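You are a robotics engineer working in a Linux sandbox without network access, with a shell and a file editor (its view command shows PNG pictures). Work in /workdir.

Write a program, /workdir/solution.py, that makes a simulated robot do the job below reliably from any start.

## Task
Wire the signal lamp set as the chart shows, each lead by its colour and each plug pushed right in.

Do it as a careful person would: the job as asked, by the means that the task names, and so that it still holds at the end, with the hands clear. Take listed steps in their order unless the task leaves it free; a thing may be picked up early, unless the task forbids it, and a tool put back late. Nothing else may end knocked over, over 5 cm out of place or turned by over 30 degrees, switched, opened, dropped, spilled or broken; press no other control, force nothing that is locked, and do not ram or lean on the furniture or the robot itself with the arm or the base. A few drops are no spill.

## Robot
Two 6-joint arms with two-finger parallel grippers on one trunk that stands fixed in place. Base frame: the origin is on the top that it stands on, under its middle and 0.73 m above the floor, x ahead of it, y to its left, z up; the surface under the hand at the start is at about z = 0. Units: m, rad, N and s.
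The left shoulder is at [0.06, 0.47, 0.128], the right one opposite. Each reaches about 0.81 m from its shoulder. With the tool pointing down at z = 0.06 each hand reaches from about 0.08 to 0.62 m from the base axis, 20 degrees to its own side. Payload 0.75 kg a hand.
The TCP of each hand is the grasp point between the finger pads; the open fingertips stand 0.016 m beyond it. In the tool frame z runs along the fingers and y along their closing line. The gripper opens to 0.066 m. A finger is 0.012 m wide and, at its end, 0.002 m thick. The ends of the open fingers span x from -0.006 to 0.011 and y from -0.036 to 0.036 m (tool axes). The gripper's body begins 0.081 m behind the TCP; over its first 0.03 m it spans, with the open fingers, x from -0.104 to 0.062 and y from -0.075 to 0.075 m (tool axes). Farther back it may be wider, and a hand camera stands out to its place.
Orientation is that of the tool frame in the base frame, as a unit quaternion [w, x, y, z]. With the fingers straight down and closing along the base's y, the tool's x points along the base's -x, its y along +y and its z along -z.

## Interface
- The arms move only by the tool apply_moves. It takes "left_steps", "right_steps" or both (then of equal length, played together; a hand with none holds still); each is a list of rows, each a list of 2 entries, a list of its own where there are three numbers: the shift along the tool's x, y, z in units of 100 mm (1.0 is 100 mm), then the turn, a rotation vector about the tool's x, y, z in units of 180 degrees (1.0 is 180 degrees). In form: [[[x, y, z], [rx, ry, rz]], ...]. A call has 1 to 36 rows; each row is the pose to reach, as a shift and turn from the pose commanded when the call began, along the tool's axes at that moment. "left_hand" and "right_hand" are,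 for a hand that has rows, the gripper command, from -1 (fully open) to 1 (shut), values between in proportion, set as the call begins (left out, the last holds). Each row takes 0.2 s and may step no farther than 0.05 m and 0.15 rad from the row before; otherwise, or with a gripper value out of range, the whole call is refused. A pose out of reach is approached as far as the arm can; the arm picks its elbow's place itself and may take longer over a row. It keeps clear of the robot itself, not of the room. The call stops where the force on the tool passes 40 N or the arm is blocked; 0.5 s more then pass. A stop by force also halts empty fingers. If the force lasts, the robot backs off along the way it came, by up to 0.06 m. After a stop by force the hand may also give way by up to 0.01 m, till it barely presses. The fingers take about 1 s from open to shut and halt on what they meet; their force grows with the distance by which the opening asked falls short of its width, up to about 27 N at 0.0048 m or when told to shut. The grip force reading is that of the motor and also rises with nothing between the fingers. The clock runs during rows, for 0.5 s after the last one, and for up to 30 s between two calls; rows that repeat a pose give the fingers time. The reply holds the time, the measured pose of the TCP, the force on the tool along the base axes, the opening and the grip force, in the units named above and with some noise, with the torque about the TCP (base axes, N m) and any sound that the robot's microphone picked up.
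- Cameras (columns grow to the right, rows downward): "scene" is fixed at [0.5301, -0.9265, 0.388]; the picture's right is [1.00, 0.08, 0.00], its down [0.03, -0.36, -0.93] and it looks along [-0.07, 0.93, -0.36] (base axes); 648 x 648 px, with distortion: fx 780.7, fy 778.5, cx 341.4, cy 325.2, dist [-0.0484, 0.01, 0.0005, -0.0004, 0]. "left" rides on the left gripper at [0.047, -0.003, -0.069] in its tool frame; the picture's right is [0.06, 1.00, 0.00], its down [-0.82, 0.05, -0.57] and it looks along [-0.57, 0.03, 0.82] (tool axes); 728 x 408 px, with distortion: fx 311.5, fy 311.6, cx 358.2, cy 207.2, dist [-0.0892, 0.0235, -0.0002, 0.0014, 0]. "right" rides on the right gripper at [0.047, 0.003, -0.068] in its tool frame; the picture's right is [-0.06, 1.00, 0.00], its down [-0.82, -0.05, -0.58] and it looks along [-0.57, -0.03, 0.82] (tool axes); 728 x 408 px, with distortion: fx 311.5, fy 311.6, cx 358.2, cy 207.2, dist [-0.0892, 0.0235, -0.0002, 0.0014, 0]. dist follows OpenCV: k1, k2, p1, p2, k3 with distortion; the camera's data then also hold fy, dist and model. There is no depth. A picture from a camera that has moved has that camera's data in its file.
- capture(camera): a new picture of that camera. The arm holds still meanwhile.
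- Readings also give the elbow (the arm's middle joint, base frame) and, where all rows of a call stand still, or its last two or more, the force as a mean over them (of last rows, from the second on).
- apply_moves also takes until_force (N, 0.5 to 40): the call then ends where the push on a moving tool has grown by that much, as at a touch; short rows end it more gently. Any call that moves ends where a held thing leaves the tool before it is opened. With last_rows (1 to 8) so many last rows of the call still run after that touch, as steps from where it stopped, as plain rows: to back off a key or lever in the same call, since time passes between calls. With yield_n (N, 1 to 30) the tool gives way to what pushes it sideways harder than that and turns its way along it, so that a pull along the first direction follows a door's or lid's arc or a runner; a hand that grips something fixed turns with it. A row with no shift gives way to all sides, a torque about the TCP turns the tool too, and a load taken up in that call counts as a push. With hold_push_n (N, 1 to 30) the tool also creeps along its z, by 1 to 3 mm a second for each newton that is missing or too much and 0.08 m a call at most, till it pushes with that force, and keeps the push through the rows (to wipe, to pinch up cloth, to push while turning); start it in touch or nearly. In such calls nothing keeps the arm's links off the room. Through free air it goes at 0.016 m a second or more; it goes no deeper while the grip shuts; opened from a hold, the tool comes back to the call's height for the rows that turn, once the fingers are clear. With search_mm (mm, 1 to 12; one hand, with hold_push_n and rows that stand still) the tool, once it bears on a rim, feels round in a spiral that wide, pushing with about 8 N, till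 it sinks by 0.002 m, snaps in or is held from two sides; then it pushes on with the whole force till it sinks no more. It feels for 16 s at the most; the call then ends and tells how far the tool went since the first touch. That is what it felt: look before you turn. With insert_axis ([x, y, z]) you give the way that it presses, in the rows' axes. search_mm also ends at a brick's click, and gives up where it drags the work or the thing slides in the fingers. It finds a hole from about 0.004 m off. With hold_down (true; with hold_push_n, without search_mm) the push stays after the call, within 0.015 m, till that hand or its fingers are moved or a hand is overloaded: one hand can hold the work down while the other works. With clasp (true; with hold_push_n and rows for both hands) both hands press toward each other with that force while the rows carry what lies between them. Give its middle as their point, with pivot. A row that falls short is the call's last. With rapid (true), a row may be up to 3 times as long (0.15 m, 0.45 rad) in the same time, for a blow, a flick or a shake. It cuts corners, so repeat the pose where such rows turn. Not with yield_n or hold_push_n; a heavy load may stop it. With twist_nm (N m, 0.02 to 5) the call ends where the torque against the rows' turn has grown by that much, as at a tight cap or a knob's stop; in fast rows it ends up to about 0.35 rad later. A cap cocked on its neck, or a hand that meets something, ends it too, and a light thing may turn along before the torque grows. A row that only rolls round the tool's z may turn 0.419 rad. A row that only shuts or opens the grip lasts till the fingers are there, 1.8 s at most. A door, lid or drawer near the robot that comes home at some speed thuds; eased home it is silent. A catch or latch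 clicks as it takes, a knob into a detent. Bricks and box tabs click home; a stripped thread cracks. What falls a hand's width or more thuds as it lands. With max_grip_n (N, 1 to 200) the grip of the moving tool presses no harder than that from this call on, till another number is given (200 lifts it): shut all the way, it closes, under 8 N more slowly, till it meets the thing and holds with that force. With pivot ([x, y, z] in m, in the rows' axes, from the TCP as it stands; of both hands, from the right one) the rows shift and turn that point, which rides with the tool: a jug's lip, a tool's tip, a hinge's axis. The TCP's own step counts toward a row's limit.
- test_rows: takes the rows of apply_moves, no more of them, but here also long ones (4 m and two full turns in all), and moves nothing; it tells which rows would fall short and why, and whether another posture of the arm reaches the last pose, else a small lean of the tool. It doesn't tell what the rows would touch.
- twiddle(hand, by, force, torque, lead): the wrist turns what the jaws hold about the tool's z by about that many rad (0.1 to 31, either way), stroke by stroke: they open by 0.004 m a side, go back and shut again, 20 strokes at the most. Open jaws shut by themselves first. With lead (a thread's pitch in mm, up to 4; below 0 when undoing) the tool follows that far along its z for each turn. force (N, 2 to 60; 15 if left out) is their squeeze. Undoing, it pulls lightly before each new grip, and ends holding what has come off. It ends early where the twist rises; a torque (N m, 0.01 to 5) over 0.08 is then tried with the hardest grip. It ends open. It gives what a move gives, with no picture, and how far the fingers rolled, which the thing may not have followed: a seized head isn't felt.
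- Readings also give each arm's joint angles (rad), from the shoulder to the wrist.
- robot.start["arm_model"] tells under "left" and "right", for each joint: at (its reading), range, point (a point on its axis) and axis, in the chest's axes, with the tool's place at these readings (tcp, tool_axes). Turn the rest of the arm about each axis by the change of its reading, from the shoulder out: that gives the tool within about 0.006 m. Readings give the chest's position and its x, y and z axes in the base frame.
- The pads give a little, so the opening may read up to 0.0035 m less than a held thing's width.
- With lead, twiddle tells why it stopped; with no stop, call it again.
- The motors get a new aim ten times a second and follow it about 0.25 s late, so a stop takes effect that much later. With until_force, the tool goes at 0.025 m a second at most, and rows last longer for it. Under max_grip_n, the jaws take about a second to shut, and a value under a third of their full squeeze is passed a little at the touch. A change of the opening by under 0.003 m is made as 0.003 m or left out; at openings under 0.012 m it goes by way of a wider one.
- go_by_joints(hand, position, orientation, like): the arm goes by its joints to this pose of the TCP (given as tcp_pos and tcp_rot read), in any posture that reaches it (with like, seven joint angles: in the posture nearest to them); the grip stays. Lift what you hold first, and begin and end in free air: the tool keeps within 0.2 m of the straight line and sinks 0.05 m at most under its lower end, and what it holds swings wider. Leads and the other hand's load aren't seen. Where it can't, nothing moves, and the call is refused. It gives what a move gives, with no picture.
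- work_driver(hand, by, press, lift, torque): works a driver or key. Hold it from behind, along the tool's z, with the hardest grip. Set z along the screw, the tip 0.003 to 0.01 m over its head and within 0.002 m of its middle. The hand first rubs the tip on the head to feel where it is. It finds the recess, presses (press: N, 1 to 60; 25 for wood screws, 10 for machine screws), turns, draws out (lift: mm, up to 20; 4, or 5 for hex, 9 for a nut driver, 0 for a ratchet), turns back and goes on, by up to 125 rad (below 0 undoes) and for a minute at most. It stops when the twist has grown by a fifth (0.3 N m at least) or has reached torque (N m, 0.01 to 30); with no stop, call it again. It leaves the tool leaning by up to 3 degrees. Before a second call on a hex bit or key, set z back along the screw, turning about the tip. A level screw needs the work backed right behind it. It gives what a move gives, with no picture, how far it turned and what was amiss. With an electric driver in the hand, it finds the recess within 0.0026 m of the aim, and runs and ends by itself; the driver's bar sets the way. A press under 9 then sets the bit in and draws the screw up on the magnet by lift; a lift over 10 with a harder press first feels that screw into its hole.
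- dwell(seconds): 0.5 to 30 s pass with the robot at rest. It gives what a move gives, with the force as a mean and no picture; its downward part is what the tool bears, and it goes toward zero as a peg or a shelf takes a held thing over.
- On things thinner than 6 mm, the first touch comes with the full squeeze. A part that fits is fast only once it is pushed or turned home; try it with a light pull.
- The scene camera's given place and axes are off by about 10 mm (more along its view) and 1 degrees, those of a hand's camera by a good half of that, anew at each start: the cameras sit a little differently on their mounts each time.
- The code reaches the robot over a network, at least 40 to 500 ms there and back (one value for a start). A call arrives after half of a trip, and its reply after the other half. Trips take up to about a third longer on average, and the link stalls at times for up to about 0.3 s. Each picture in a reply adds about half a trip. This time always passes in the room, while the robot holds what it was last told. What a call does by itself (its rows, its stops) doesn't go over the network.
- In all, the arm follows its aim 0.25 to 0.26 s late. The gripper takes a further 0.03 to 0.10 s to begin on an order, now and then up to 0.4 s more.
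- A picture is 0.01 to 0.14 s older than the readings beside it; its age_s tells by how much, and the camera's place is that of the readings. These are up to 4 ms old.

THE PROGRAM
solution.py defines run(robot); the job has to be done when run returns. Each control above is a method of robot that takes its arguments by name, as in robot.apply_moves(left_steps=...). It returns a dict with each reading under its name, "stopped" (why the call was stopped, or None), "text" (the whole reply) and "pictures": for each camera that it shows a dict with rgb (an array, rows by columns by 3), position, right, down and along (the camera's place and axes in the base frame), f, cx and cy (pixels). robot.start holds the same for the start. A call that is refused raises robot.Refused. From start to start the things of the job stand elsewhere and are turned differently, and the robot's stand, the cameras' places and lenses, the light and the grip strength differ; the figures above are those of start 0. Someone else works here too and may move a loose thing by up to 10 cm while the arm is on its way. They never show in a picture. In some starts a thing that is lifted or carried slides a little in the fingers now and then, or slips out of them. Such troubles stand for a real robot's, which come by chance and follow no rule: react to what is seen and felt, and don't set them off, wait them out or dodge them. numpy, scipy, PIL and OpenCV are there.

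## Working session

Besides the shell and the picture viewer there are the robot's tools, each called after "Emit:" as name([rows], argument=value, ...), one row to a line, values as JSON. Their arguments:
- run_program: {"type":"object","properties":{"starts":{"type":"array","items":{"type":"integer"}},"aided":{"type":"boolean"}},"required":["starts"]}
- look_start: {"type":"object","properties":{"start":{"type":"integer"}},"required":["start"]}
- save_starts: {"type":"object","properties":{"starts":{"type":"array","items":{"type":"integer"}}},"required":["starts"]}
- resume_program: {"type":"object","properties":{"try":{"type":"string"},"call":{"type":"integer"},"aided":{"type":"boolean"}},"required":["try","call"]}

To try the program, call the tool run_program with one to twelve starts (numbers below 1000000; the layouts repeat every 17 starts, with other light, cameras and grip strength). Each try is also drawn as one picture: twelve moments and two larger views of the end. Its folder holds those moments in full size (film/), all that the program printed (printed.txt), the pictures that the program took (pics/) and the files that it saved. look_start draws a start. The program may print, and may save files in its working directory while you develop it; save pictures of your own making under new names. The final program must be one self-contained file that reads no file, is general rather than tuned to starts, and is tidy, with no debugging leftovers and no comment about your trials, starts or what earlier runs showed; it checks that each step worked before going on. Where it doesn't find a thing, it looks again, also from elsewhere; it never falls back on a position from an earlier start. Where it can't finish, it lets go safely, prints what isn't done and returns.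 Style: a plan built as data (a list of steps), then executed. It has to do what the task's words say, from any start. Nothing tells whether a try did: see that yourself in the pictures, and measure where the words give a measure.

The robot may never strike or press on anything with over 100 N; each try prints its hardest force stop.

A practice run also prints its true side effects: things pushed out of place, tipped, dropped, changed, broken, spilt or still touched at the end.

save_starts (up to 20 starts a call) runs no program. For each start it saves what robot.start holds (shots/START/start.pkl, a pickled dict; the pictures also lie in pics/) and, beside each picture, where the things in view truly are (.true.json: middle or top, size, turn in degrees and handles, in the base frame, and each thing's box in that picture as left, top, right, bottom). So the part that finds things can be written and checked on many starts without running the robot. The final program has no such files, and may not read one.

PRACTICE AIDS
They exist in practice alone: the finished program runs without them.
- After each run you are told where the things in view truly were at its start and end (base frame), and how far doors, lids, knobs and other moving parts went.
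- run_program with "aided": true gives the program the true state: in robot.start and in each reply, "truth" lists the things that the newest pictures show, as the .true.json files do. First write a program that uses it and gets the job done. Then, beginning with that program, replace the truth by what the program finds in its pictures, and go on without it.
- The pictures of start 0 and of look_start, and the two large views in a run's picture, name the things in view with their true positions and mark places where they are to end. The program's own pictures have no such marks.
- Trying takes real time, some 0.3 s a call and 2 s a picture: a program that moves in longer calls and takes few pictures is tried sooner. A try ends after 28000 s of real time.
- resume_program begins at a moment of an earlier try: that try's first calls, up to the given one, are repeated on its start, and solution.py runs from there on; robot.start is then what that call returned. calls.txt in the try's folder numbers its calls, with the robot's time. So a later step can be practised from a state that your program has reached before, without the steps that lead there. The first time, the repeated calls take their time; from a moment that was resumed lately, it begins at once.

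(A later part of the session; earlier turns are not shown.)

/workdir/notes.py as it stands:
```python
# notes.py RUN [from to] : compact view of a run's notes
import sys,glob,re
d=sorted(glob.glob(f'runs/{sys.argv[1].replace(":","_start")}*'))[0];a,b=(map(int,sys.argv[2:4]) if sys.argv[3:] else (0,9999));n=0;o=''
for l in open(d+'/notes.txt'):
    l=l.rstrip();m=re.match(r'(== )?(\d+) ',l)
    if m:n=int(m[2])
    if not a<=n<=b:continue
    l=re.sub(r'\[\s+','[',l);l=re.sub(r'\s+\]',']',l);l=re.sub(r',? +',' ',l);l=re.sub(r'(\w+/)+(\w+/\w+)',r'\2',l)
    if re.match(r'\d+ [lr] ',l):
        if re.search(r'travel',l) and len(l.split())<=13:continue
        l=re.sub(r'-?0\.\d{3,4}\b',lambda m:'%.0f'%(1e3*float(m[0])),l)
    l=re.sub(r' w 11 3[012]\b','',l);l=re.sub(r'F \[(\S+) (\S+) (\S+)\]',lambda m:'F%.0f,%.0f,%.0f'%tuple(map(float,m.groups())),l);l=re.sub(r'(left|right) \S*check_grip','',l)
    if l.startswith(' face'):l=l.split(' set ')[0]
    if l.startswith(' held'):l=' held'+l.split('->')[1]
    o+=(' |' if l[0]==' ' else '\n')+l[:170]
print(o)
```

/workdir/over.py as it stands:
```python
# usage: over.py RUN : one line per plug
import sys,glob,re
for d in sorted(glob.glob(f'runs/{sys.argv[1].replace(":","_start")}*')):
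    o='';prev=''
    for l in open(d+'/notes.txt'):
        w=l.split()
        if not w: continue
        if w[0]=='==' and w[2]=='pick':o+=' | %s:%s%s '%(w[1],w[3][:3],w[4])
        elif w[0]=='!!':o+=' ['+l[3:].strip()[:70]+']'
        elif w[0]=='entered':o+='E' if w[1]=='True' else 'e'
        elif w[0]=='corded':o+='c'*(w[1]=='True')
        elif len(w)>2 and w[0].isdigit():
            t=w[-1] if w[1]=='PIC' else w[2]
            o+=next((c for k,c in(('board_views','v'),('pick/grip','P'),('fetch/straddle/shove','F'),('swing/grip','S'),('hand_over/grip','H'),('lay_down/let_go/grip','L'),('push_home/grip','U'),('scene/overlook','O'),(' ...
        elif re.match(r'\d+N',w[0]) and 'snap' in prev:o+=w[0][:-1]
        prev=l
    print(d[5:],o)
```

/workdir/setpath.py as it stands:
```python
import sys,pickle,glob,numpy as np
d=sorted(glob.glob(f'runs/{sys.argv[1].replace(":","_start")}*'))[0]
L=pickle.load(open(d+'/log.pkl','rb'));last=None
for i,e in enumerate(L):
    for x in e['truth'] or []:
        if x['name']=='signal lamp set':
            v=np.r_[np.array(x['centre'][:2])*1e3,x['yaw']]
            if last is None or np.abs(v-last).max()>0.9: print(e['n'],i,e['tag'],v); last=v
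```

Emit:
run_program(starts=[24,26,28,29,30,31], aided=true)

```text
start 24: the program ran to its end; ended at 1125 s after 572 calls; force stops 0; side effects: none; picture: runs/033_start24/film.png
truly, at the start (base frame, m): red lead middle [0.477, -0.214, 0.012]; red plug middle [0.595, -0.222, 0.015], turned 100.0 degrees; red plug middle [0.585, -0.167, 0.015], turned 100.0 degrees; yellow lead middle [0.388, 0.42, 0.012]; yellow plug middle [0.506, 0.412, 0.015], turned 100.0 degrees; yellow plug middle [0.497, 0.467, 0.015], turned 100.0 degrees; blue lead middle [0.52, -0.318, 0.012]; blue plug middle [0.638, -0.326, 0.015], turned 100.0 degrees; blue plug middle [0.628, -0.271, 0.015], turned 100.0 degrees; black lead middle [0.382, 0.307, 0.012]; black plug middle [0.5, 0.299, 0.015], turned 100.0 degrees; black plug middle [0.491, 0.354, 0.015], turned 100.0 degrees; wiring chart middle [0.164, 0.09, 0.133], turned 102.0 degrees; signal lamp set middle [0.423, 0.046, 0.049], turned 100.0 degrees; signal project board middle [0.507, 0.06, 0.005], turned 100.0 degrees
truly, at the end (base frame, m): red lead middle [0.474, 0.077, 0.063]; red plug middle [0.451, 0.176, 0.049], turned 24.0 degrees; red plug middle [0.476, 0.03, 0.049], turned -9.0 degrees; yellow lead middle [0.478, 0.16, 0.053]; yellow plug middle [0.468, 0.079, 0.049], turned -130.0 degrees; yellow plug middle [0.443, 0.223, 0.049], turned -160.0 degrees; blue lead middle [0.486, 0.019, 0.08]; blue plug middle [0.459, 0.126, 0.049], turned -99.0 degrees; blue plug middle [0.501, -0.114, 0.049], turned -71.0 degrees; black lead middle [0.471, 0.013, 0.083]; black plug middle [0.484, -0.018, 0.049], turned 166.0 degrees; black plug middle [0.493, -0.067, 0.049], turned 157.0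 degrees; signal lamp set middle [0.423, 0.046, 0.049], turned 100.0 degrees; signal project board middle [0.507, 0.06, 0.005], turned 100.0 degrees; wiring chart middle [0.164, 0.09, 0.133], turned 102.0 degrees
DROP ['enter', 'shift'] 308 Trying to put a yellow plug into KEY OUT: the plug slipped from the fingers
337 Trying to put a yellow plug into KEY OUT: the plug slipped from the fingers
DROP ['plug_in', 'hover'] 388 Trying to put a yellow plug into KEY OUT: the plug slipped from the fingers
DROP ['plug_in', 'hover'] 476 Trying to put a blue plug into LAMP IN: the way to the socket is blocked
All plugs are in and have snapped home.
home {0, 1, 2, 3, 4, 5, 6, 7} filled 8 pics 132

start 26: the program ran to its end; ended at 1235 s after 634 calls; force stops 0; side effects: none; picture: runs/033_start26/film.png
truly, at the start (base frame, m): red lead middle [0.436, -0.248, 0.012]; red plug middle [0.551, -0.276, 0.015], turned 90.0 degrees; red plug middle [0.551, -0.22, 0.015], turned 90.0 degrees; yellow lead middle [0.455, 0.392, 0.012]; yellow plug middle [0.57, 0.364, 0.015], turned 90.0 degrees; yellow plug middle [0.57, 0.42, 0.015], turned 90.0 degrees; blue lead middle [0.461, -0.358, 0.012]; blue plug middle [0.576, -0.386, 0.015], turned 90.0 degrees; blue plug middle [0.576, -0.33, 0.015], turned 90.0 degrees; black lead middle [0.43, 0.282, 0.012]; black plug middle [0.545, 0.254, 0.015], turned 90.0 degrees; black plug middle [0.545, 0.31, 0.015], turned 90.0 degrees; wiring chart middle [0.168, -0.083, 0.133], turned 91.0 degrees; signal lamp set middle [0.427, 0.017, 0.049], turned 90.0 degrees; signal project board middle [0.512, 0.017, 0.005], turned 90.0 degrees
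truly, at the end (base frame, m): red lead middle [0.497, 0.117, 0.05]; red plug middle [0.476, 0.146, 0.049], turned -32.0 degrees; red plug middle [0.478, -0.001, 0.049], turned 42.0 degrees; yellow lead middle [0.447, 0.09, 0.089]; yellow plug middle [0.475, 0.194, 0.049], turned 9.0 degrees; yellow plug middle [0.478, 0.049, 0.052], turned 40.0 degrees; blue lead middle [0.482, -0.027, 0.076]; blue plug middle [0.477, 0.097, 0.049], turned -63.0 degrees; blue plug middle [0.481, -0.147, 0.049], turned -28.0 degrees; black lead middle [0.452, -0.019, 0.088]; black plug middle [0.479, -0.05, 0.049], turned 163.0 degrees; black plug middle [0.48, -0.099, 0.049], turned 151.0 degrees; wiring chart middle [0.168, -0.083, 0.133], turned 91.0 degrees; signal lamp set middle [0.428, 0.023, 0.049], turned 91.0 degrees
DROP ['hand_over', 'bring'] 78 Trying to put a red plug into KEY IN: the plug slipped from the fingers
DROP ['settle', 'shift'] 283 Trying to put a yellow plug into BUZZER IN: the plug slipped from the fingers
DROP ['plug_in', 'hover'] 334 Trying to put a yellow plug into BUZZER IN: the plug slipped from the fingers
DROP ['settle', 'shift'] 388 Trying to put a yellow plug into BUZZER IN: the plug slipped from the fingers
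All plugs are in and have snapped home.
home {0, 1, 2, 3, 4, 5, 6, 7} filled 8 pics 156

start 28: the program ran to its end; ended at 2280 s after 1096 calls; force stops 1, the hardest at 46 N; side effects: sg yellow lead b is still touched; picture: runs/033_start28/film.png
truly, at the start (base frame, m): red lead middle [0.43, -0.221, 0.012]; red plug middle [0.54, -0.262, 0.015], turned 83.0 degrees; red plug middle [0.547, -0.206, 0.015], turned 83.0 degrees; yellow lead middle [0.523, 0.413, 0.012]; yellow plug middle [0.634, 0.372, 0.015], turned 83.0 degrees; yellow plug middle [0.641, 0.427, 0.015], turned 83.0 degrees; blue lead middle [0.441, -0.333, 0.012]; blue plug middle [0.553, -0.374, 0.015], turned 83.0 degrees; blue plug middle [0.559, -0.318, 0.015], turned 83.0 degrees; black lead middle [0.486, 0.306, 0.012]; black plug middle [0.597, 0.265, 0.015], turned 83.0 degrees; black plug middle [0.603, 0.321, 0.015], turned 83.0 degrees; wiring chart middle [0.207, -0.028, 0.133], turned 82.0 degrees; signal lamp set middle [0.452, 0.043, 0.049], turned 83.0 degrees; signal project board middle [0.536, 0.034, 0.005], turned 83.0 degrees
truly, at the end (base frame, m): red lead middle [0.55, -0.094, 0.052]; red plug middle [0.575, 0.026, 0.049], turned -11.0 degrees; red plug middle [0.524, -0.113, 0.049], turned -31.0 degrees; yellow lead middle [0.611, 0.044, 0.066]; yellow plug middle [0.541, -0.066, 0.049], turned 89.0 degrees; yellow plug middle [0.637, 0.207, 0.121], turned -9.0 degrees; blue lead middle [0.49, -0.099, 0.102]; blue plug middle [0.558, -0.02, 0.054], turned -177.0 degrees; blue plug middle [0.474, -0.25, 0.049], turned -44.0 degrees; black lead middle [0.527, -0.198, 0.055]; black plug middle [0.507, -0.158, 0.049], turned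 15.0 degrees; black plug middle [0.491, -0.205, 0.049], turned -105.0 degrees; signal project board middle [0.536, 0.033, 0.005], turned 83.0 degrees; signal lamp set middle [0.485, -0.072, 0.049], turned 70.0 degrees
DROP ['plug_in', 'bring'] 162 Trying to put a black plug into BATTERY -: the plug slipped from the fingers
277 Trying to put a black plug into LAMP OUT: the right hand was stopped: stopped in row 7 (right hand): the force on the tool passed its limit at 46 N (the readings are from after the stop); the commanded pose is now the measured one
DROP ['make_upright', 'swing'] 360 Trying to put a black plug into LAMP OUT: the plug slipped from the fingers
DROP ['make_upright', 'swing'] 392 Trying to put a black plug into LAMP OUT: the plug slipped from the fingers
412 Trying to put a black plug into LAMP OUT: the fingers missed the black plug
572 Trying to put a black plug into LAMP OUT: the plug sits badly in the fingers
574 Trying to push the black plug in LAMP OUT right in: no plug stands in the socket
644 Trying to put a yellow plug into KEY OUT: the fingers missed the yellow plug
663 Trying to put a yellow plug into KEY OUT: there is no free place on the board
665 Trying to put a yellow plug into KEY OUT: there is no free place on the board
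667 Trying to put a yellow plug into KEY OUT: there is no free place on the board
669 Trying to put a yellow plug into KEY OUT: there is no free place on the board
671 Trying to push the yellow plug in KEY OUT right in: no plug stands in the socket
673 Trying to put a blue plug into LAMP IN: there is no free place on the board
DROP ['work_through', 'recover'] 676 Trying to put a blue plug into LAMP IN: the plug slipped from the fingers
762 Trying to put a blue plug into BUZZER OUT: the set is not where it was
768 Trying to put a blue plug into BUZZER OUT: the set is not where it was
811 Trying to push the blue plug in BUZZER OUT right in: the fingers missed the standing plug
972 Trying to put a black plug into LAMP OUT: the plug sits badly in the fingers
1088 Trying to put a yellow plug into KEY OUT: there is no free place on the board
1090 Trying to put a yellow plug into KEY OUT: there is no free place on the board
1092 Trying to put a yellow plug into KEY OUT: there is no free place on the board
1094 Trying to put a yellow plug into KEY OUT: there is no free place on the board
1096                 ^^^^^^^^^^^^^^^^^^^
<run_path>.Abort: there is no free place on the board

home {0, 1, 2, 3, 4, 6} filled 7 pics 275

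start 29: the program ran to its end; ended at 1225 s after 632 calls; force stops 0; side effects: none; picture: runs/033_start29/film.png
truly, at the start (base frame, m): red lead middle [0.389, -0.29, 0.012]; red plug middle [0.499, -0.334, 0.015], turned 82.0 degrees; red plug middle [0.506, -0.279, 0.015], turned 82.0 degrees; yellow lead middle [0.497, 0.341, 0.012]; yellow plug middle [0.607, 0.297, 0.015], turned 82.0 degrees; yellow plug middle [0.615, 0.352, 0.015], turned 82.0 degrees; blue lead middle [0.398, -0.403, 0.012]; blue plug middle [0.508, -0.447, 0.015], turned 82.0 degrees; blue plug middle [0.516, -0.391, 0.015], turned 82.0 degrees; black lead middle [0.457, 0.235, 0.012]; black plug middle [0.567, 0.191, 0.015], turned 82.0 degrees; black plug middle [0.575, 0.247, 0.015], turned 82.0 degrees; signal lamp set middle [0.417, -0.027, 0.049], turned 82.0 degrees; wiring chart middle [0.188, 0.08, 0.133], turned 79.0 degrees; signal project board middle [0.501, -0.039, 0.005], turned 82.0 degrees
truly, at the end (base frame, m): red lead middle [0.466, -0.014, 0.066]; red plug middle [0.483, 0.089, 0.049], turned 0.0 degrees; red plug middle [0.463, -0.058, 0.049], turned -24.0 degrees; yellow lead middle [0.512, 0.053, 0.053]; yellow plug middle [0.47, -0.008, 0.049], turned -152.0 degrees; yellow plug middle [0.49, 0.136, 0.049], turned 40.0 degrees; blue lead middle [0.484, -0.061, 0.07]; blue plug middle [0.443, -0.202, 0.049], turned -170.0 degrees; blue plug middle [0.477, 0.039, 0.049], turned 62.0 degrees; black lead middle [0.478, -0.147, 0.052]; black plug middle [0.456, -0.105, 0.049], turned 149.0 degrees; black plug middle [0.45, -0.155, 0.049], turned -108.0 degrees; wiring chart middle [0.188, 0.08, 0.133], turned 79.0 degrees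; signal lamp set middle [0.417, -0.026, 0.049], turned 82.0 degrees; signal project board middle [0.501, -0.038, 0.005], turned 82.0 degrees
DROP ['work_through', 'pick'] 315 Trying to put a yellow plug into KEY OUT: the plug slipped from the fingers
DROP ['plug_in', 'hover'] 392 Trying to push the yellow plug in KEY OUT right in: the plug did not snap home
DROP ['plug_in', 'hover'] 426 Trying to put a blue plug into LAMP IN: the plug slipped from the fingers
DROP ['plug_in', 'hover'] 505 Trying to put a blue plug into BUZZER OUT: the plug slipped from the fingers
540 Trying to put a blue plug into BUZZER OUT: the fingers missed the blue plug
All plugs are in and have snapped home.
home {0, 1, 2, 3, 4, 5, 6, 7} filled 8 pics 143

start 30: the program ran to its end; ended at 1163 s after 607 calls; force stops 0; side effects: none; picture: runs/033_start30/film.png
truly, at the start (base frame, m): red lead middle [0.474, -0.243, 0.012]; red plug middle [0.591, -0.261, 0.015], turned 95.0 degrees; red plug middle [0.586, -0.205, 0.015], turned 95.0 degrees; yellow lead middle [0.438, 0.396, 0.012]; yellow plug middle [0.555, 0.378, 0.015], turned 95.0 degrees; yellow plug middle [0.55, 0.434, 0.015], turned 95.0 degrees; blue lead middle [0.508, -0.35, 0.012]; blue plug middle [0.625, -0.368, 0.015], turned 95.0 degrees; blue plug middle [0.62, -0.313, 0.015], turned 95.0 degrees; black lead middle [0.423, 0.285, 0.012]; black plug middle [0.54, 0.267, 0.015], turned 95.0 degrees; black plug middle [0.535, 0.322, 0.015], turned 95.0 degrees; signal lamp set middle [0.442, 0.02, 0.049], turned 95.0 degrees; wiring chart middle [0.173, -0.033, 0.133], turned 98.0 degrees; signal project board middle [0.527, 0.028, 0.005], turned 95.0 degrees
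truly, at the end (base frame, m): red lead middle [0.51, 0.059, 0.053]; red plug middle [0.481, 0.147, 0.049], turned 157.0 degrees; red plug middle [0.494, 0.0, 0.049], turned -11.0 degrees; yellow lead middle [0.513, 0.1, 0.06]; yellow plug middle [0.49, 0.05, 0.049], turned -132.0 degrees; yellow plug middle [0.477, 0.195, 0.049], turned -20.0 degrees; blue lead middle [0.497, -0.03, 0.075]; blue plug middle [0.485, 0.097, 0.049], turned -72.0 degrees; blue plug middle [0.507, -0.146, 0.049], turned -24.0 degrees; black lead middle [0.487, -0.015, 0.081]; black plug middle [0.498, -0.048, 0.049], turned 153.0 degrees; black plug middle [0.503, -0.098, 0.049], turned 107.0 degrees; signal lamp set middle [0.442, 0.02, 0.049], turned 95.0 degrees
DROP ['plug_in', 'hover'] 61 Trying to put a red plug into BATTERY +: the plug slipped from the fingers
DROP ['make_upright', 'swing'] 104 Trying to put a red plug into BATTERY +: the plug slipped from the fingers
DROP ['plug_in', 'hover'] 207 Trying to put a red plug into KEY IN: the plug slipped from the fingers
DROP ['enter', 'shift'] 243 Trying to put a red plug into KEY IN: the plug slipped from the fingers
All plugs are in and have snapped home.
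home {0, 1, 2, 3, 4, 5, 6, 7} filled 8 pics 140

start 31: the program ran to its end; ended at 3528 s after 1353 calls; force stops 1, the hardest at 50 N; side effects: none; picture: runs/033_start31/film.png
truly, at the start (base frame, m): red lead middle [0.427, -0.287, 0.012]; red plug middle [0.54, -0.321, 0.015], turned 87.0 degrees; red plug middle [0.543, -0.265, 0.015], turned 87.0 degrees; yellow lead middle [0.48, 0.351, 0.012]; yellow plug middle [0.594, 0.317, 0.015], turned 87.0 degrees; yellow plug middle [0.597, 0.373, 0.015], turned 87.0 degrees; blue lead middle [0.445, -0.398, 0.012]; blue plug middle [0.559, -0.432, 0.015], turned 87.0 degrees; blue plug middle [0.562, -0.376, 0.015], turned 87.0 degrees; black lead middle [0.45, 0.242, 0.012]; black plug middle [0.563, 0.208, 0.015], turned 87.0 degrees; black plug middle [0.566, 0.264, 0.015], turned 87.0 degrees; wiring chart middle [0.189, -0.049, 0.133], turned 89.0 degrees; signal lamp set middle [0.432, -0.022, 0.049], turned 87.0 degrees; signal project board middle [0.517, -0.027, 0.005], turned 87.0 degrees
truly, at the end (base frame, m): red lead middle [0.552, -0.079, 0.057]; red plug middle [0.544, 0.008, 0.049], turned -170.0 degrees; red plug middle [0.533, -0.139, 0.049], turned 2.0 degrees; yellow lead middle [0.566, -0.031, 0.069]; yellow plug middle [0.537, -0.089, 0.049], turned -146.0 degrees; yellow plug middle [0.547, 0.056, 0.049], turned -39.0 degrees; blue lead middle [0.516, -0.164, 0.103]; blue plug middle [0.523, -0.285, 0.049], turned -167.0 degrees; blue plug middle [0.54, -0.042, 0.049], turned -114.0 degrees; black lead middle [0.55, -0.335, 0.039]; black plug middle [0.53, -0.188, 0.049], turned 154.0 degrees; black plug middle [0.515, -0.428, 0.016], turned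 42.0 degrees; signal lamp set middle [0.485, -0.111, 0.049], turned 86.0 degrees
DROP ['make_upright', 'pick'] 213 213 Trying to put a black plug into LAMP OUT: the plug slipped from the fingers
296 296 Trying to put a black plug into LAMP OUT: the black plug is not where it was seen
321 Trying to put a black plug into LAMP OUT: the fingers missed the black plug
361 361 Trying to put a black plug into LAMP OUT: the fingers missed the black plug
DROP ['swing', 'travel'] 387 Trying to put a black plug into LAMP OUT: the plug slipped from the fingers
390 Trying to push the black plug in LAMP OUT right in: no plug stands in the socket
DROP ['work_through', 'pick'] 409 Trying to put a yellow plug into BUZZER IN: the plug slipped from the fingers
DROP ['plug_in', 'hover'] 569 Trying to put a blue plug into LAMP IN: the plug slipped from the fingers
689 Trying to put a black plug into LAMP OUT: the black plug is not where it was seen
710 Trying to put a black plug into LAMP OUT: the black plug is not where it was seen
773 Trying to put a black plug into LAMP OUT: the black plug is not where it was seen
869 869 Trying to put a black plug into LAMP OUT: the black plug is not where it was seen
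944 Trying to put a black plug into LAMP OUT: the black plug is not where it was seen
946 Trying to push the black plug in LAMP OUT right in: no plug stands in the socket
1047 1047 Trying to put a black plug into LAMP OUT: the right hand was stopped: stopped in row 14 (right hand): the arm was blocked; the commanded pose is now the measured one
1083 Trying to put a black plug into LAMP OUT: the black plug is not where it was seen
1196 Trying to put a black plug into LAMP OUT: the right hand was stopped: stopped in row 4 (right hand): the force on the tool passed its limit at 50 N (the readings are from after the stop); the commanded pose is now the measured one
1337 Trying to put a black plug into LAMP OUT: the right hand was stopped: out of reach
1353            ^^^^^^^^^^^^^^^^^^^
<run_path>.Abort: the right hand was stopped: out of reach

home {0, 2, 3, 4, 5, 6, 7} filled 7 pics 348
```

```bash
cd /workdir && cp -r src snap/src033; python over.py 033 | cut -c1-900; python setpath.py 033:28 | head -30; python setpath.py 033:31 | head -30
```

```text
033_start24  | 25:red3 vPSE13 | 74:red6 vPHEU13 | 125:bla2 vPHEU25 | 182:bla1 vPHEU20 | 235:yel4 vPSE11 | 277:yel7 vPS [DROP work_through/plug_in/enter/shift] [the plug slipped from the fingers] | 312:yel7 vvvP [the plug slipped from the fingers] | 340:yel7 vPL | 360:yel7 vPS [DROP work_through/plug_in/hover] [the plug slipped from the fingers] | 391:yel7 vPSEU17 | 442:blu0 vPS [DROP work_through/plug_in/hover] [the way to the socket is blocked] | 479:blu0 eEU17 | 518:blu5 vPHEU13v
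033_start26  | 19:red3 vPHE13 | 63:red6 vP [DROP work_through/make_upright/hand_over/bring] [the plug slipped from the fingers] | 82:red6 vvFvPHE11 | 146:bla2 vPHEU17 | 197:bla1 vvvPHEU13 | 250:yel4 vPS [DROP work_through/plug_in/enter/settle/shift] [the plug slipped from the fingers] | 286:yel4 vPL | 304:yel4 vPS [DROP work_through/plug_in/hover] [the plug slipped from the fingers] | 337:yel4 vPL | 356:yel4 vPS [DROP work_through/plug_in/enter/settle/shift] [the plug slipped from the fingers] | 391:yel4 vvvFvPSEU25 | 470:yel7 vPSSE11 | 523:blu0 vPSE11 | 567:blu5 vPHE11v
033_start28  | 21:red3 vPSE13 | 70:red6 vPHeEU17 | 131:bla2 vPH [DROP work_through/plug_in/bring] [the plug slipped from the fingers] | 165:bla2 vPSeEU17 | 230:bla1 vvvvvvvFvvv [the right hand was stopped: stopped in row 7 (right hand): the force o] | 279:bla1 vvvvvFvvvvvvPL | 344:bla1 vP [DROP work_through/make_upright/swing] [the plug slipped from the fingers] | 363:bla1 vvvP [DROP work_through/make_upright/swing] [the plug slipped from the fingers] | 395:bla1 vPP [the fingers missed the black plug] | 414:bla1 vPL | 437:bla1 vvvPL | 459:bla1 vvvvPL | 484:bla1 vvPL | 503:bla1 vPL | 520:bla1 vvvPL | 542:bla1 vvPL | 560:bla1 vP [the plug sits badly in the fingers] [no plug stands in the socket] | 576:yel4 LvPHE13 | 633:yel7 vPP [the fingers missed the yellow plug] | 647:yel7 vP [there is no free place on the board] | 665:yel7  [there is no free place on the board] | 667:yel7  [there is no
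033_start29  | 19:red3 vPSSEU20 | 85:red6 vPHEU23 | 139:bla2 vPHE13 | 184:bla1 vvvPL | 205:bla1 vPHE13 | 251:yel4 vPSEU20 | 302:yel7 vP [DROP work_through/pick] [the plug slipped from the fingers] | 318:yel7 vPL | 337:yel7 vPS [DROP work_through/plug_in/hover]EU [the plug did not snap home] | 395:blu0 vPS [DROP work_through/plug_in/hover] [the plug slipped from the fingers] | 429:blu0 vPSE11 | 474:blu5 vPH [DROP work_through/plug_in/hover] [the plug slipped from the fingers] | 508:blu5 vvFvPP [the fingers missed the blue plug] | 542:blu5 vvFvPHEU20v | 617:red3  | 617:red6  | 617:bla2  | 617:bla1  | 617:yel4  | 617:yel7 RU13 | 629:blu0  | 629:blu5 v
033_start30  | 22:red3 vPSS [DROP work_through/plug_in/hover] [the plug slipped from the fingers] | 64:red3 vPSS [DROP work_through/make_upright/swing] [the plug slipped from the fingers] | 107:red3 vPSSEU23 | 178:red6 vPH [DROP work_through/plug_in/hover] [the plug slipped from the fingers] | 210:red6 vPS [DROP work_through/plug_in/enter/shift] [the plug slipped from the fingers] | 246:red6 vPL | 265:red6 vPSEU23 | 317:bla2 vPHEU25 | 374:bla1 vPHEU13 | 424:yel4 vPSE13 | 469:yel7 vPSEU13 | 517:blu0 vPSE11 | 561:blu5 vPHE11v
033_start31  | 22:red3 vPSEU17 | 72:red6 vPHEU23 | 124:bla2 vPHEU20 | 180:bla1 vvPL | 199:bla1 vP [DROP work_through/make_upright/pick] [the plug slipped from the fingers] [the plug slipped from the fingers] | 217:bla1 vPHHHHL | 260:bla1 vPHL | 291:bla1 v [the black plug is not where it was seen] [the black plug is not where it was seen] | 298:bla1 vvvvPP [the fingers missed the black plug] | 323:bla1 vPL | 344:bla1 vvvPP [the fingers missed the black plug] [the fingers missed the black plug] | 363:bla1 vvvP [DROP work_through/make_upright/swing/travel] [the plug slipped from the fingers] [no plug stands in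 the socket] | 392:yel4 vP [DROP work_through/pick] [the plug slipped from the fingers] | 412:yel4 vPSEU23 | 473:yel7 vPL | 490:yel7 vPSEU17 | 541:blu0 vPS [DROP work_through/plug_in/hover] [the plug slipped from the fingers] | 573:blu0 vPSE13 | 620:blu5 vPHEU27v | 683:red3  | 683:red6
1 0 init/__init__/__init__ [452.  43.  83.]
263 64 work_through/pick/choose_plug/seek/scene [ 494. -102.   73.]
762 190 work_through/plug_in/hover [492. -95.  72.]
765 191 work_through/plug_in/scene [489. -86.  71.]
768 192 work_through/plug_in/hover [486. -72.  70.]
816 205 work_through/inspect/board_views [485. -72.  70.]
1 0 init/__init__/__init__ [432. -22.  87.]
928 226 work_through/pick/choose_plug/seek/scene [431. -22.  87.]
1327 338 work_through/pick/choose_plug/seek/scene [460. -67.  87.]
1333 340 work_through/pick/choose_plug/seek/board_views [ 485. -111.   86.]
```

```bash
cd /workdir && python notes.py 033:28 250 420 | grep -v "settle\|shove\|bear_down\|park/" | cut -c1-190
```

```text
251 r fetch/travel 33 [518 23 94] F-6,-4,2 w 32 0
252 r fetch/straddle 5 [511 28 72] F6,9,3 w 32 2
255 r fetch/straddle 5 [512 26 62] F-2,8,8 w 24 5
257 r fetch/grip 1 [504 28 64] F-6,4,8 w 9 4
259 r fetch/grip 1 [506 29 64] F-9,1,12 w 9 5
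260 r choose_plug/fetch 19 [538 -132 65] F3,13,1 w 9 16
261 r fetch/grip 1 [546 -143 63] F4,11,-0 w 32 2
262 r choose_plug/fetch 5 [571 -187 126] F1,0,-3 w 32 0
263 PIC 64 scene seek/scene
265 l board_views/travel 15 [0.45 157 223] F-7,6,-4 w 66 0
266 PIC 65 left seek/board_views
267 l board_views/travel 13 [575 333 188] F-8,2,-2 w 66 0
268 PIC 66 left seek/board_views
270 r board_views/travel 14 [534 -273 200] F-8,-3,-3 w 66 0
271 PIC 67 right seek/board_views | black [113 -21 17] h116 s0.75 | pick right 0.04 q [34. 19. 30. 35. 52. 84.] lean 24
272 r pick/travel 22 [561 -32 74] F1,-0,2 w 32 0
273 PIC 68 right work_through/pick
274 r pick/straddle 5 [568 -24 59] F-6,-5,8 w 32 0
277 r pick/straddle 9 [566 -24 58] F-7,-5,-1 w 23 0 stopped in row 7 (right hand): the force on the tool passed its limit at 46 N (the readings are from after the stop); 
!! the right hand was stopped: stopped in row 7 (right hand): the force on the tool passed its limit at 46 N (the readings are from after the stop); the commanded pose is
== 277 recover
278 l work_through/recover 3 [411 422 220] F1,-0,-1 w 66 0
279 r work_through/recover 5 [567 -25 122] F0,-0,-3 w 23 0
== 279 pick black 1
280 PIC 69 scene seek/scene
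282 l overlook/travel 15 [387 167 229] F-4,5,-2 w 66 0
283 PIC 70 left follow_set/overlook
284 l overlook/travel 7 [438 147 237] F-5,4,-2 w 66 0
285 PIC 71 left follow_set/overlook | face 199/17 [47.8 -153.5 0.3]
286 l overlook/travel 9 [353 207 244] F5,-3,2 w 66 0
287 PIC 72 left follow_set/overlook
288 l overlook/travel 11 [419 57 232] F-5,7,-4 w 66 0
289 PIC 73 left follow_set/overlook | face 255/27 [-28. -8.3 -0.3] | black [278 -61 16] h-92 s0.67
291 r board_views/travel 16 [628 -245 166] F-6,-3,-1 w 66 0
292 PIC 74 right seek/board_views
294 l board_views/travel 17 [621 202 153] F-0,0,2 w 66 0
295 PIC 75 left seek/board_views | face 29/2 [0.6 1.1 -0.5]
297 r board_views/travel 10 [517 -435 198] F-5,0,-2 w 66 0
298 PIC 76 right seek/board_views | face 44/5 [-2.3 -1.7 -1.1]
299 r board_views/travel 17 [567 -119 172] F-6,-4,-2 w 66 0
300 PIC 77 right seek/board_views | face 60/11 [0.1 1.5 0.2] | black [36 109 42] h102 s0.64
301 r board_views/travel 8 [484 -82 204] F7,6,1 w 66 0
302 PIC 78 right fetch/board_views | face 106/8 [1.2 0. 0.5]
303 r fetch/travel 36 [582 -97 99] F-5,-3,-0 w 32 0
304 r fetch/travel 1 [582 -97 98] F-6,-3,0 w 32 0
305 r fetch/straddle 5 [579 -95 72] F1,0,2 w 32 0
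308 r fetch/straddle 5 [578 -97 51] F10,5,-1 w 23 0
310 r fetch/grip 1 [579 -96 52] F-1,-1,7 w 5 12
312 r fetch/grip 1 [579 -96 52] F6,3,9 w 6 5
313 r choose_plug/fetch 20 [579 -282 77] F8,0,0 w 3 3
314 r fetch/grip 1 [578 -279 77] F0,0,-0 w 32 0
315 r choose_plug/fetch 5 [576 -279 126] F0,-0,-3 w 32 0
316 PIC 79 scene seek/scene | black [279 -60 16] h-91 s0.67
317 r board_views/travel 30 [625 -240 173] F-3,-2,0 w 66 0
318 PIC 80 right seek/board_views
319 r board_views/travel 13 [486 -82 204] F-4,-6,-3 w 66 0
320 PIC 81 right seek/board_views | face 107/7 [0.4 0. 0.2]
322 l board_views/travel 17 [622 198 158] F3,-1,3 w 66 0
323 PIC 82 left seek/board_views | face 31/0 [0.5 0.2 -0.4] | black [119 -32 14] h112 s0.59
325 r board_views/travel 10 [515 -432 198] F-7,-1,-2 w 66 0
326 PIC 83 right seek/board_views | face 51/5 [-1.8 -1.2 -0.5]
327 r board_views/travel 17 [566 -117 170] F-7,-5,-2 w 66 0
328 PIC 84 right seek/board_views | face 69/4 [-0.2 1.5 -0.5] | black [269 497 14] h9 s0.49
329 r board_views/travel 12 [533 -235 192] F2,0,-1 w 66 0
330 PIC 85 right seek/board_views | face 63/6 [-0.9 -1.1 1.9] | black [126 -53 16] h-77 s0.62 | pick right 0.04 q [21. 27. 37. 20. 70. -89.] lean -8
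331 r pick/travel 28 [598 -196 87] F0,0,2 w 32 0
332 PIC 86 right work_through/pick
333 r pick/straddle 6 [592 -182 47] F0,0,1 w 32 0
335 r pick/straddle 5 [592 -179 32] F0,0,3 w 23 1
337 r pick/grip 1 [589 -182 31] F-2,0,1 w 11 33
338 r work_through/pick 5 [587 -182 96] F-1,1,-2 w 11 33
339 PIC 87  | held 40.0@110 d0.0 s0.00 | face 46/13 [-0.7 -0.1 -0.7] | grip True err [4.8 -16.4 3.5] tilt 89/89 z0.081 tip [133.5 -79.3 84.1]
== 339 make_upright black 1
340 r lay_down/travel 36 [608 -369 172] F-6,-1,-1 w 11 33
341 r lay_down/travel 10 [615 -384 55] F2,-0,2 w 11 33
342 r make_upright/lay_down 7 [611 -386 31] F-1,-1,1 w 11 33
343 r let_go/grip 1 [611 -385 31] F-1,-1,1 w 32 0
344 r make_upright/lay_down 6 [609 -386 110] F0,0,-2 w 32 0
== 344 pick black 1
345 PIC 88 scene seek/scene | black [202 -238 16] h-61 s0.80
346 r board_views/travel 21 [576 -394 207] F10,2,3 w 66 0
347 PIC 89 right seek/board_views | black [200 -245 15] h-63 s0.84 | pick right 0.04 q [19. 36. 57. -32. 68. -86.] lean 0
348 r pick/travel 31 [595 -364 82] F1,0,2 w 32 0
349 PIC 90 right make_upright/pick
350 r pick/straddle 6 [604 -380 45] F0,0,2 w 32 0
352 r pick/straddle 6 [604 -380 25] F-1,1,6 w 23 0
354 r pick/grip 1 [606 -378 25] F0,-0,3 w 11 33
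355 r make_upright/pick 5 [602 -378 90] F1,1,-3 w 11 33
356 PIC 91  | held 39.8@53 d4.1 s0.88 | grip False err [1.3 0.3 -0.2] tilt 81/79 z0.082 tip [218.7 -265.2 77.5]
357 r swing/travel 26 [611 -395 83] F-0,1,2
358 r make_upright/swing 6 [608 -398 58] F-1,0,2 w 11 33
!! DROP make_upright/swing
359 r make_upright/swing 1 [609 -401 58] F0,1,2 w 20 0
360 r make_upright/swing 1 [608 -402 56] F-1,0,1 w 0.0 26
!! the plug slipped from the fingers
== 360 recover
361 l work_through/recover 3 [408 424 218] F4,-1,2 w 66 0
362 r recover/grip 1 [608 -401 56] F-3,1,1 w 24 0
363 r work_through/recover 5 [606 -0.4 126] F4,-1,-2 w 24 0
== 363 pick black 1
364 PIC 92 scene seek/scene
366 l overlook/travel 15 [388 169 234] F-4,5,-2 w 66 0
367 PIC 93 left follow_set/overlook
368 l overlook/travel 7 [439 147 236] F-4,5,-2 w 66 0
369 PIC 94 left follow_set/overlook | face 188/0 [-1. -0.4 0.6] | black [280 -59 16] h-92 s0.66
371 r board_views/travel 15 [627 -244 166] F-7,-4,-2 w 66 0
372 PIC 95 right seek/board_views
374 l board_views/travel 17 [623 203 153] F2,-0,2 w 66 0
375 PIC 96 left seek/board_views | face 30/0 [-0.2 -0.3 -1.5]
377 r board_views/travel 10 [515 -435 198] F-6,-0,-2 w 66 0
378 PIC 97 right seek/board_views | face 48/5 [0.7 -0.9 -0.1] | black [196 -241 16] h-115 s0.79 | pick right 0.04 q [15. 27. 36. -17. 85. -47.] lean -8
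379 r pick/travel 20 [615 -363 86] F1,-0,1 w 32 0
380 PIC 98 right work_through/pick
381 r pick/straddle 6 [615 -379 45] F5,1,1 w 32 0
384 r pick/straddle 4 [614 -376 27] F8,4,1 w 23 1
386 r pick/grip 1 [613 -376 26] F-10,-2,2 w 11 33
387 r work_through/pick 5 [612 -378 94] F-8,-2,-2 w 11 33
388 PIC 99  | held 40.0@74 d-0.2 s0.94 | grip False err [1.1 -0.2 -0.8] tilt 90/91 z0.083 tip [192. -272.3 82.3]
== 388 make_upright black 1
389 r swing/travel 23 [610 -396 82] F1,0,2 w 11 33
390 r make_upright/swing 6 [609 -396 53] F-0,-1,2 w 11 33
!! DROP make_upright/swing
391 r make_upright/swing 1 [608 -396 52] F-2,0,1 w 20 0
392 r make_upright/swing 1 [609 -396 51] F-1,-0,1 w 0.0 26
!! the plug slipped from the fingers
== 392 recover
393 l work_through/recover 3 [410 427 218] F3,-0,1 w 66 0
394 r recover/grip 1 [609 -396 51] F-2,0,0 w 24 0
395 r work_through/recover 5 [607 -395 122] F-1,0,-3 w 24 0
== 395 pick black 1
396 PIC 100 scene seek/scene
398 l overlook/travel 15 [386 167 234] F-4,4,-2 w 66 0
399 PIC 101 left follow_set/overlook
400 l overlook/travel 7 [440 147 236] F-5,5,-2 w 66 0
401 PIC 102 left follow_set/overlook | face 185/0 [0.7 -0.1 1.5] | black [108 -145 16] h-15 s0.68
403 r board_views/travel 14 [532 -276 205] F-8,-3,-3 w 66 0
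404 PIC 103 right seek/board_views | face 119/8 [-0.5 -0. 1.] | black [195 -208 16] h-97 s0.83 | pick right 0.04 q [23. 25. 38. -34. 82. -49.] lean -16
405 r pick/travel 24 [612 -319 80] F1,1,2 w 32 0
406 PIC 104 right work_through/pick
407 r pick/straddle 6 [618 -344 45] F0,2,2 w 32 0
409 r pick/straddle 5 [618 -340 35] F6,4,9 w 22 0
411 r pick/grip 1 [614 -341 34] F1,1,1 w 0.0 26
412 r pick/grip 1 [614 -342 34] F-1,-1,0 w 32 0
!! the fingers missed the black plug
== 412 recover
413 l work_through/recover 3 [410 422 217] F4,-2,3 w 66 0
414 r work_through/recover 6 [612 -343 130] F-9,-4,-1 w 32 0
== 414 pick black 1
415 PIC 105 scene seek/scene
417 l overlook/travel 15 [387 170 233] F-4,4,-3 w 66 0
418 PIC 106 left follow_set/overlook
419 l overlook/travel 7 [439 148 235] F-5,4,-2 w 66 0
420 PIC 107 left follow_set/overlook | face 185/0 [-0.6 -0.1 0.2] | black [197 -201 16] h-133 s0.72
```

```bash
cd /workdir && wc -l src/*.py && cat build.py
```

```text
  271 src/a_base.py
  219 src/b_see.py
  279 src/c_plug.py
  183 src/d_hand.py
  127 src/e_bench.py
  694 src/f_job.py
   98 src/x_log.py
   16 src/x_main.py
 1887 total
# usage: build.py [final] | [RUN CALL] ; dev build adds logging (notes.txt, log.pkl, states.pkl), RUN CALL restores the state for resume
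import sys,glob,pickle,os
s=''.join(open(f).read() for f in sorted(glob.glob('src/[a-w]_*.py')))
if sys.argv[1:]!=['final']:
    s+=open('src/x_log.py').read()
    if os.path.exists('src/x_main.py'): s+=open('src/x_main.py').read()
    if sys.argv[1:]:
        d=sorted(glob.glob(f'runs/{sys.argv[1].replace(":","_start")}*'))[0];n=int(sys.argv[2])
        s+='RESTORE=%s\nAT=%d\n'%(pickle.load(open(d+'/states.pkl','rb'))[n],n)
compile(s,'s','exec');open('solution.py','w').write(s)
```

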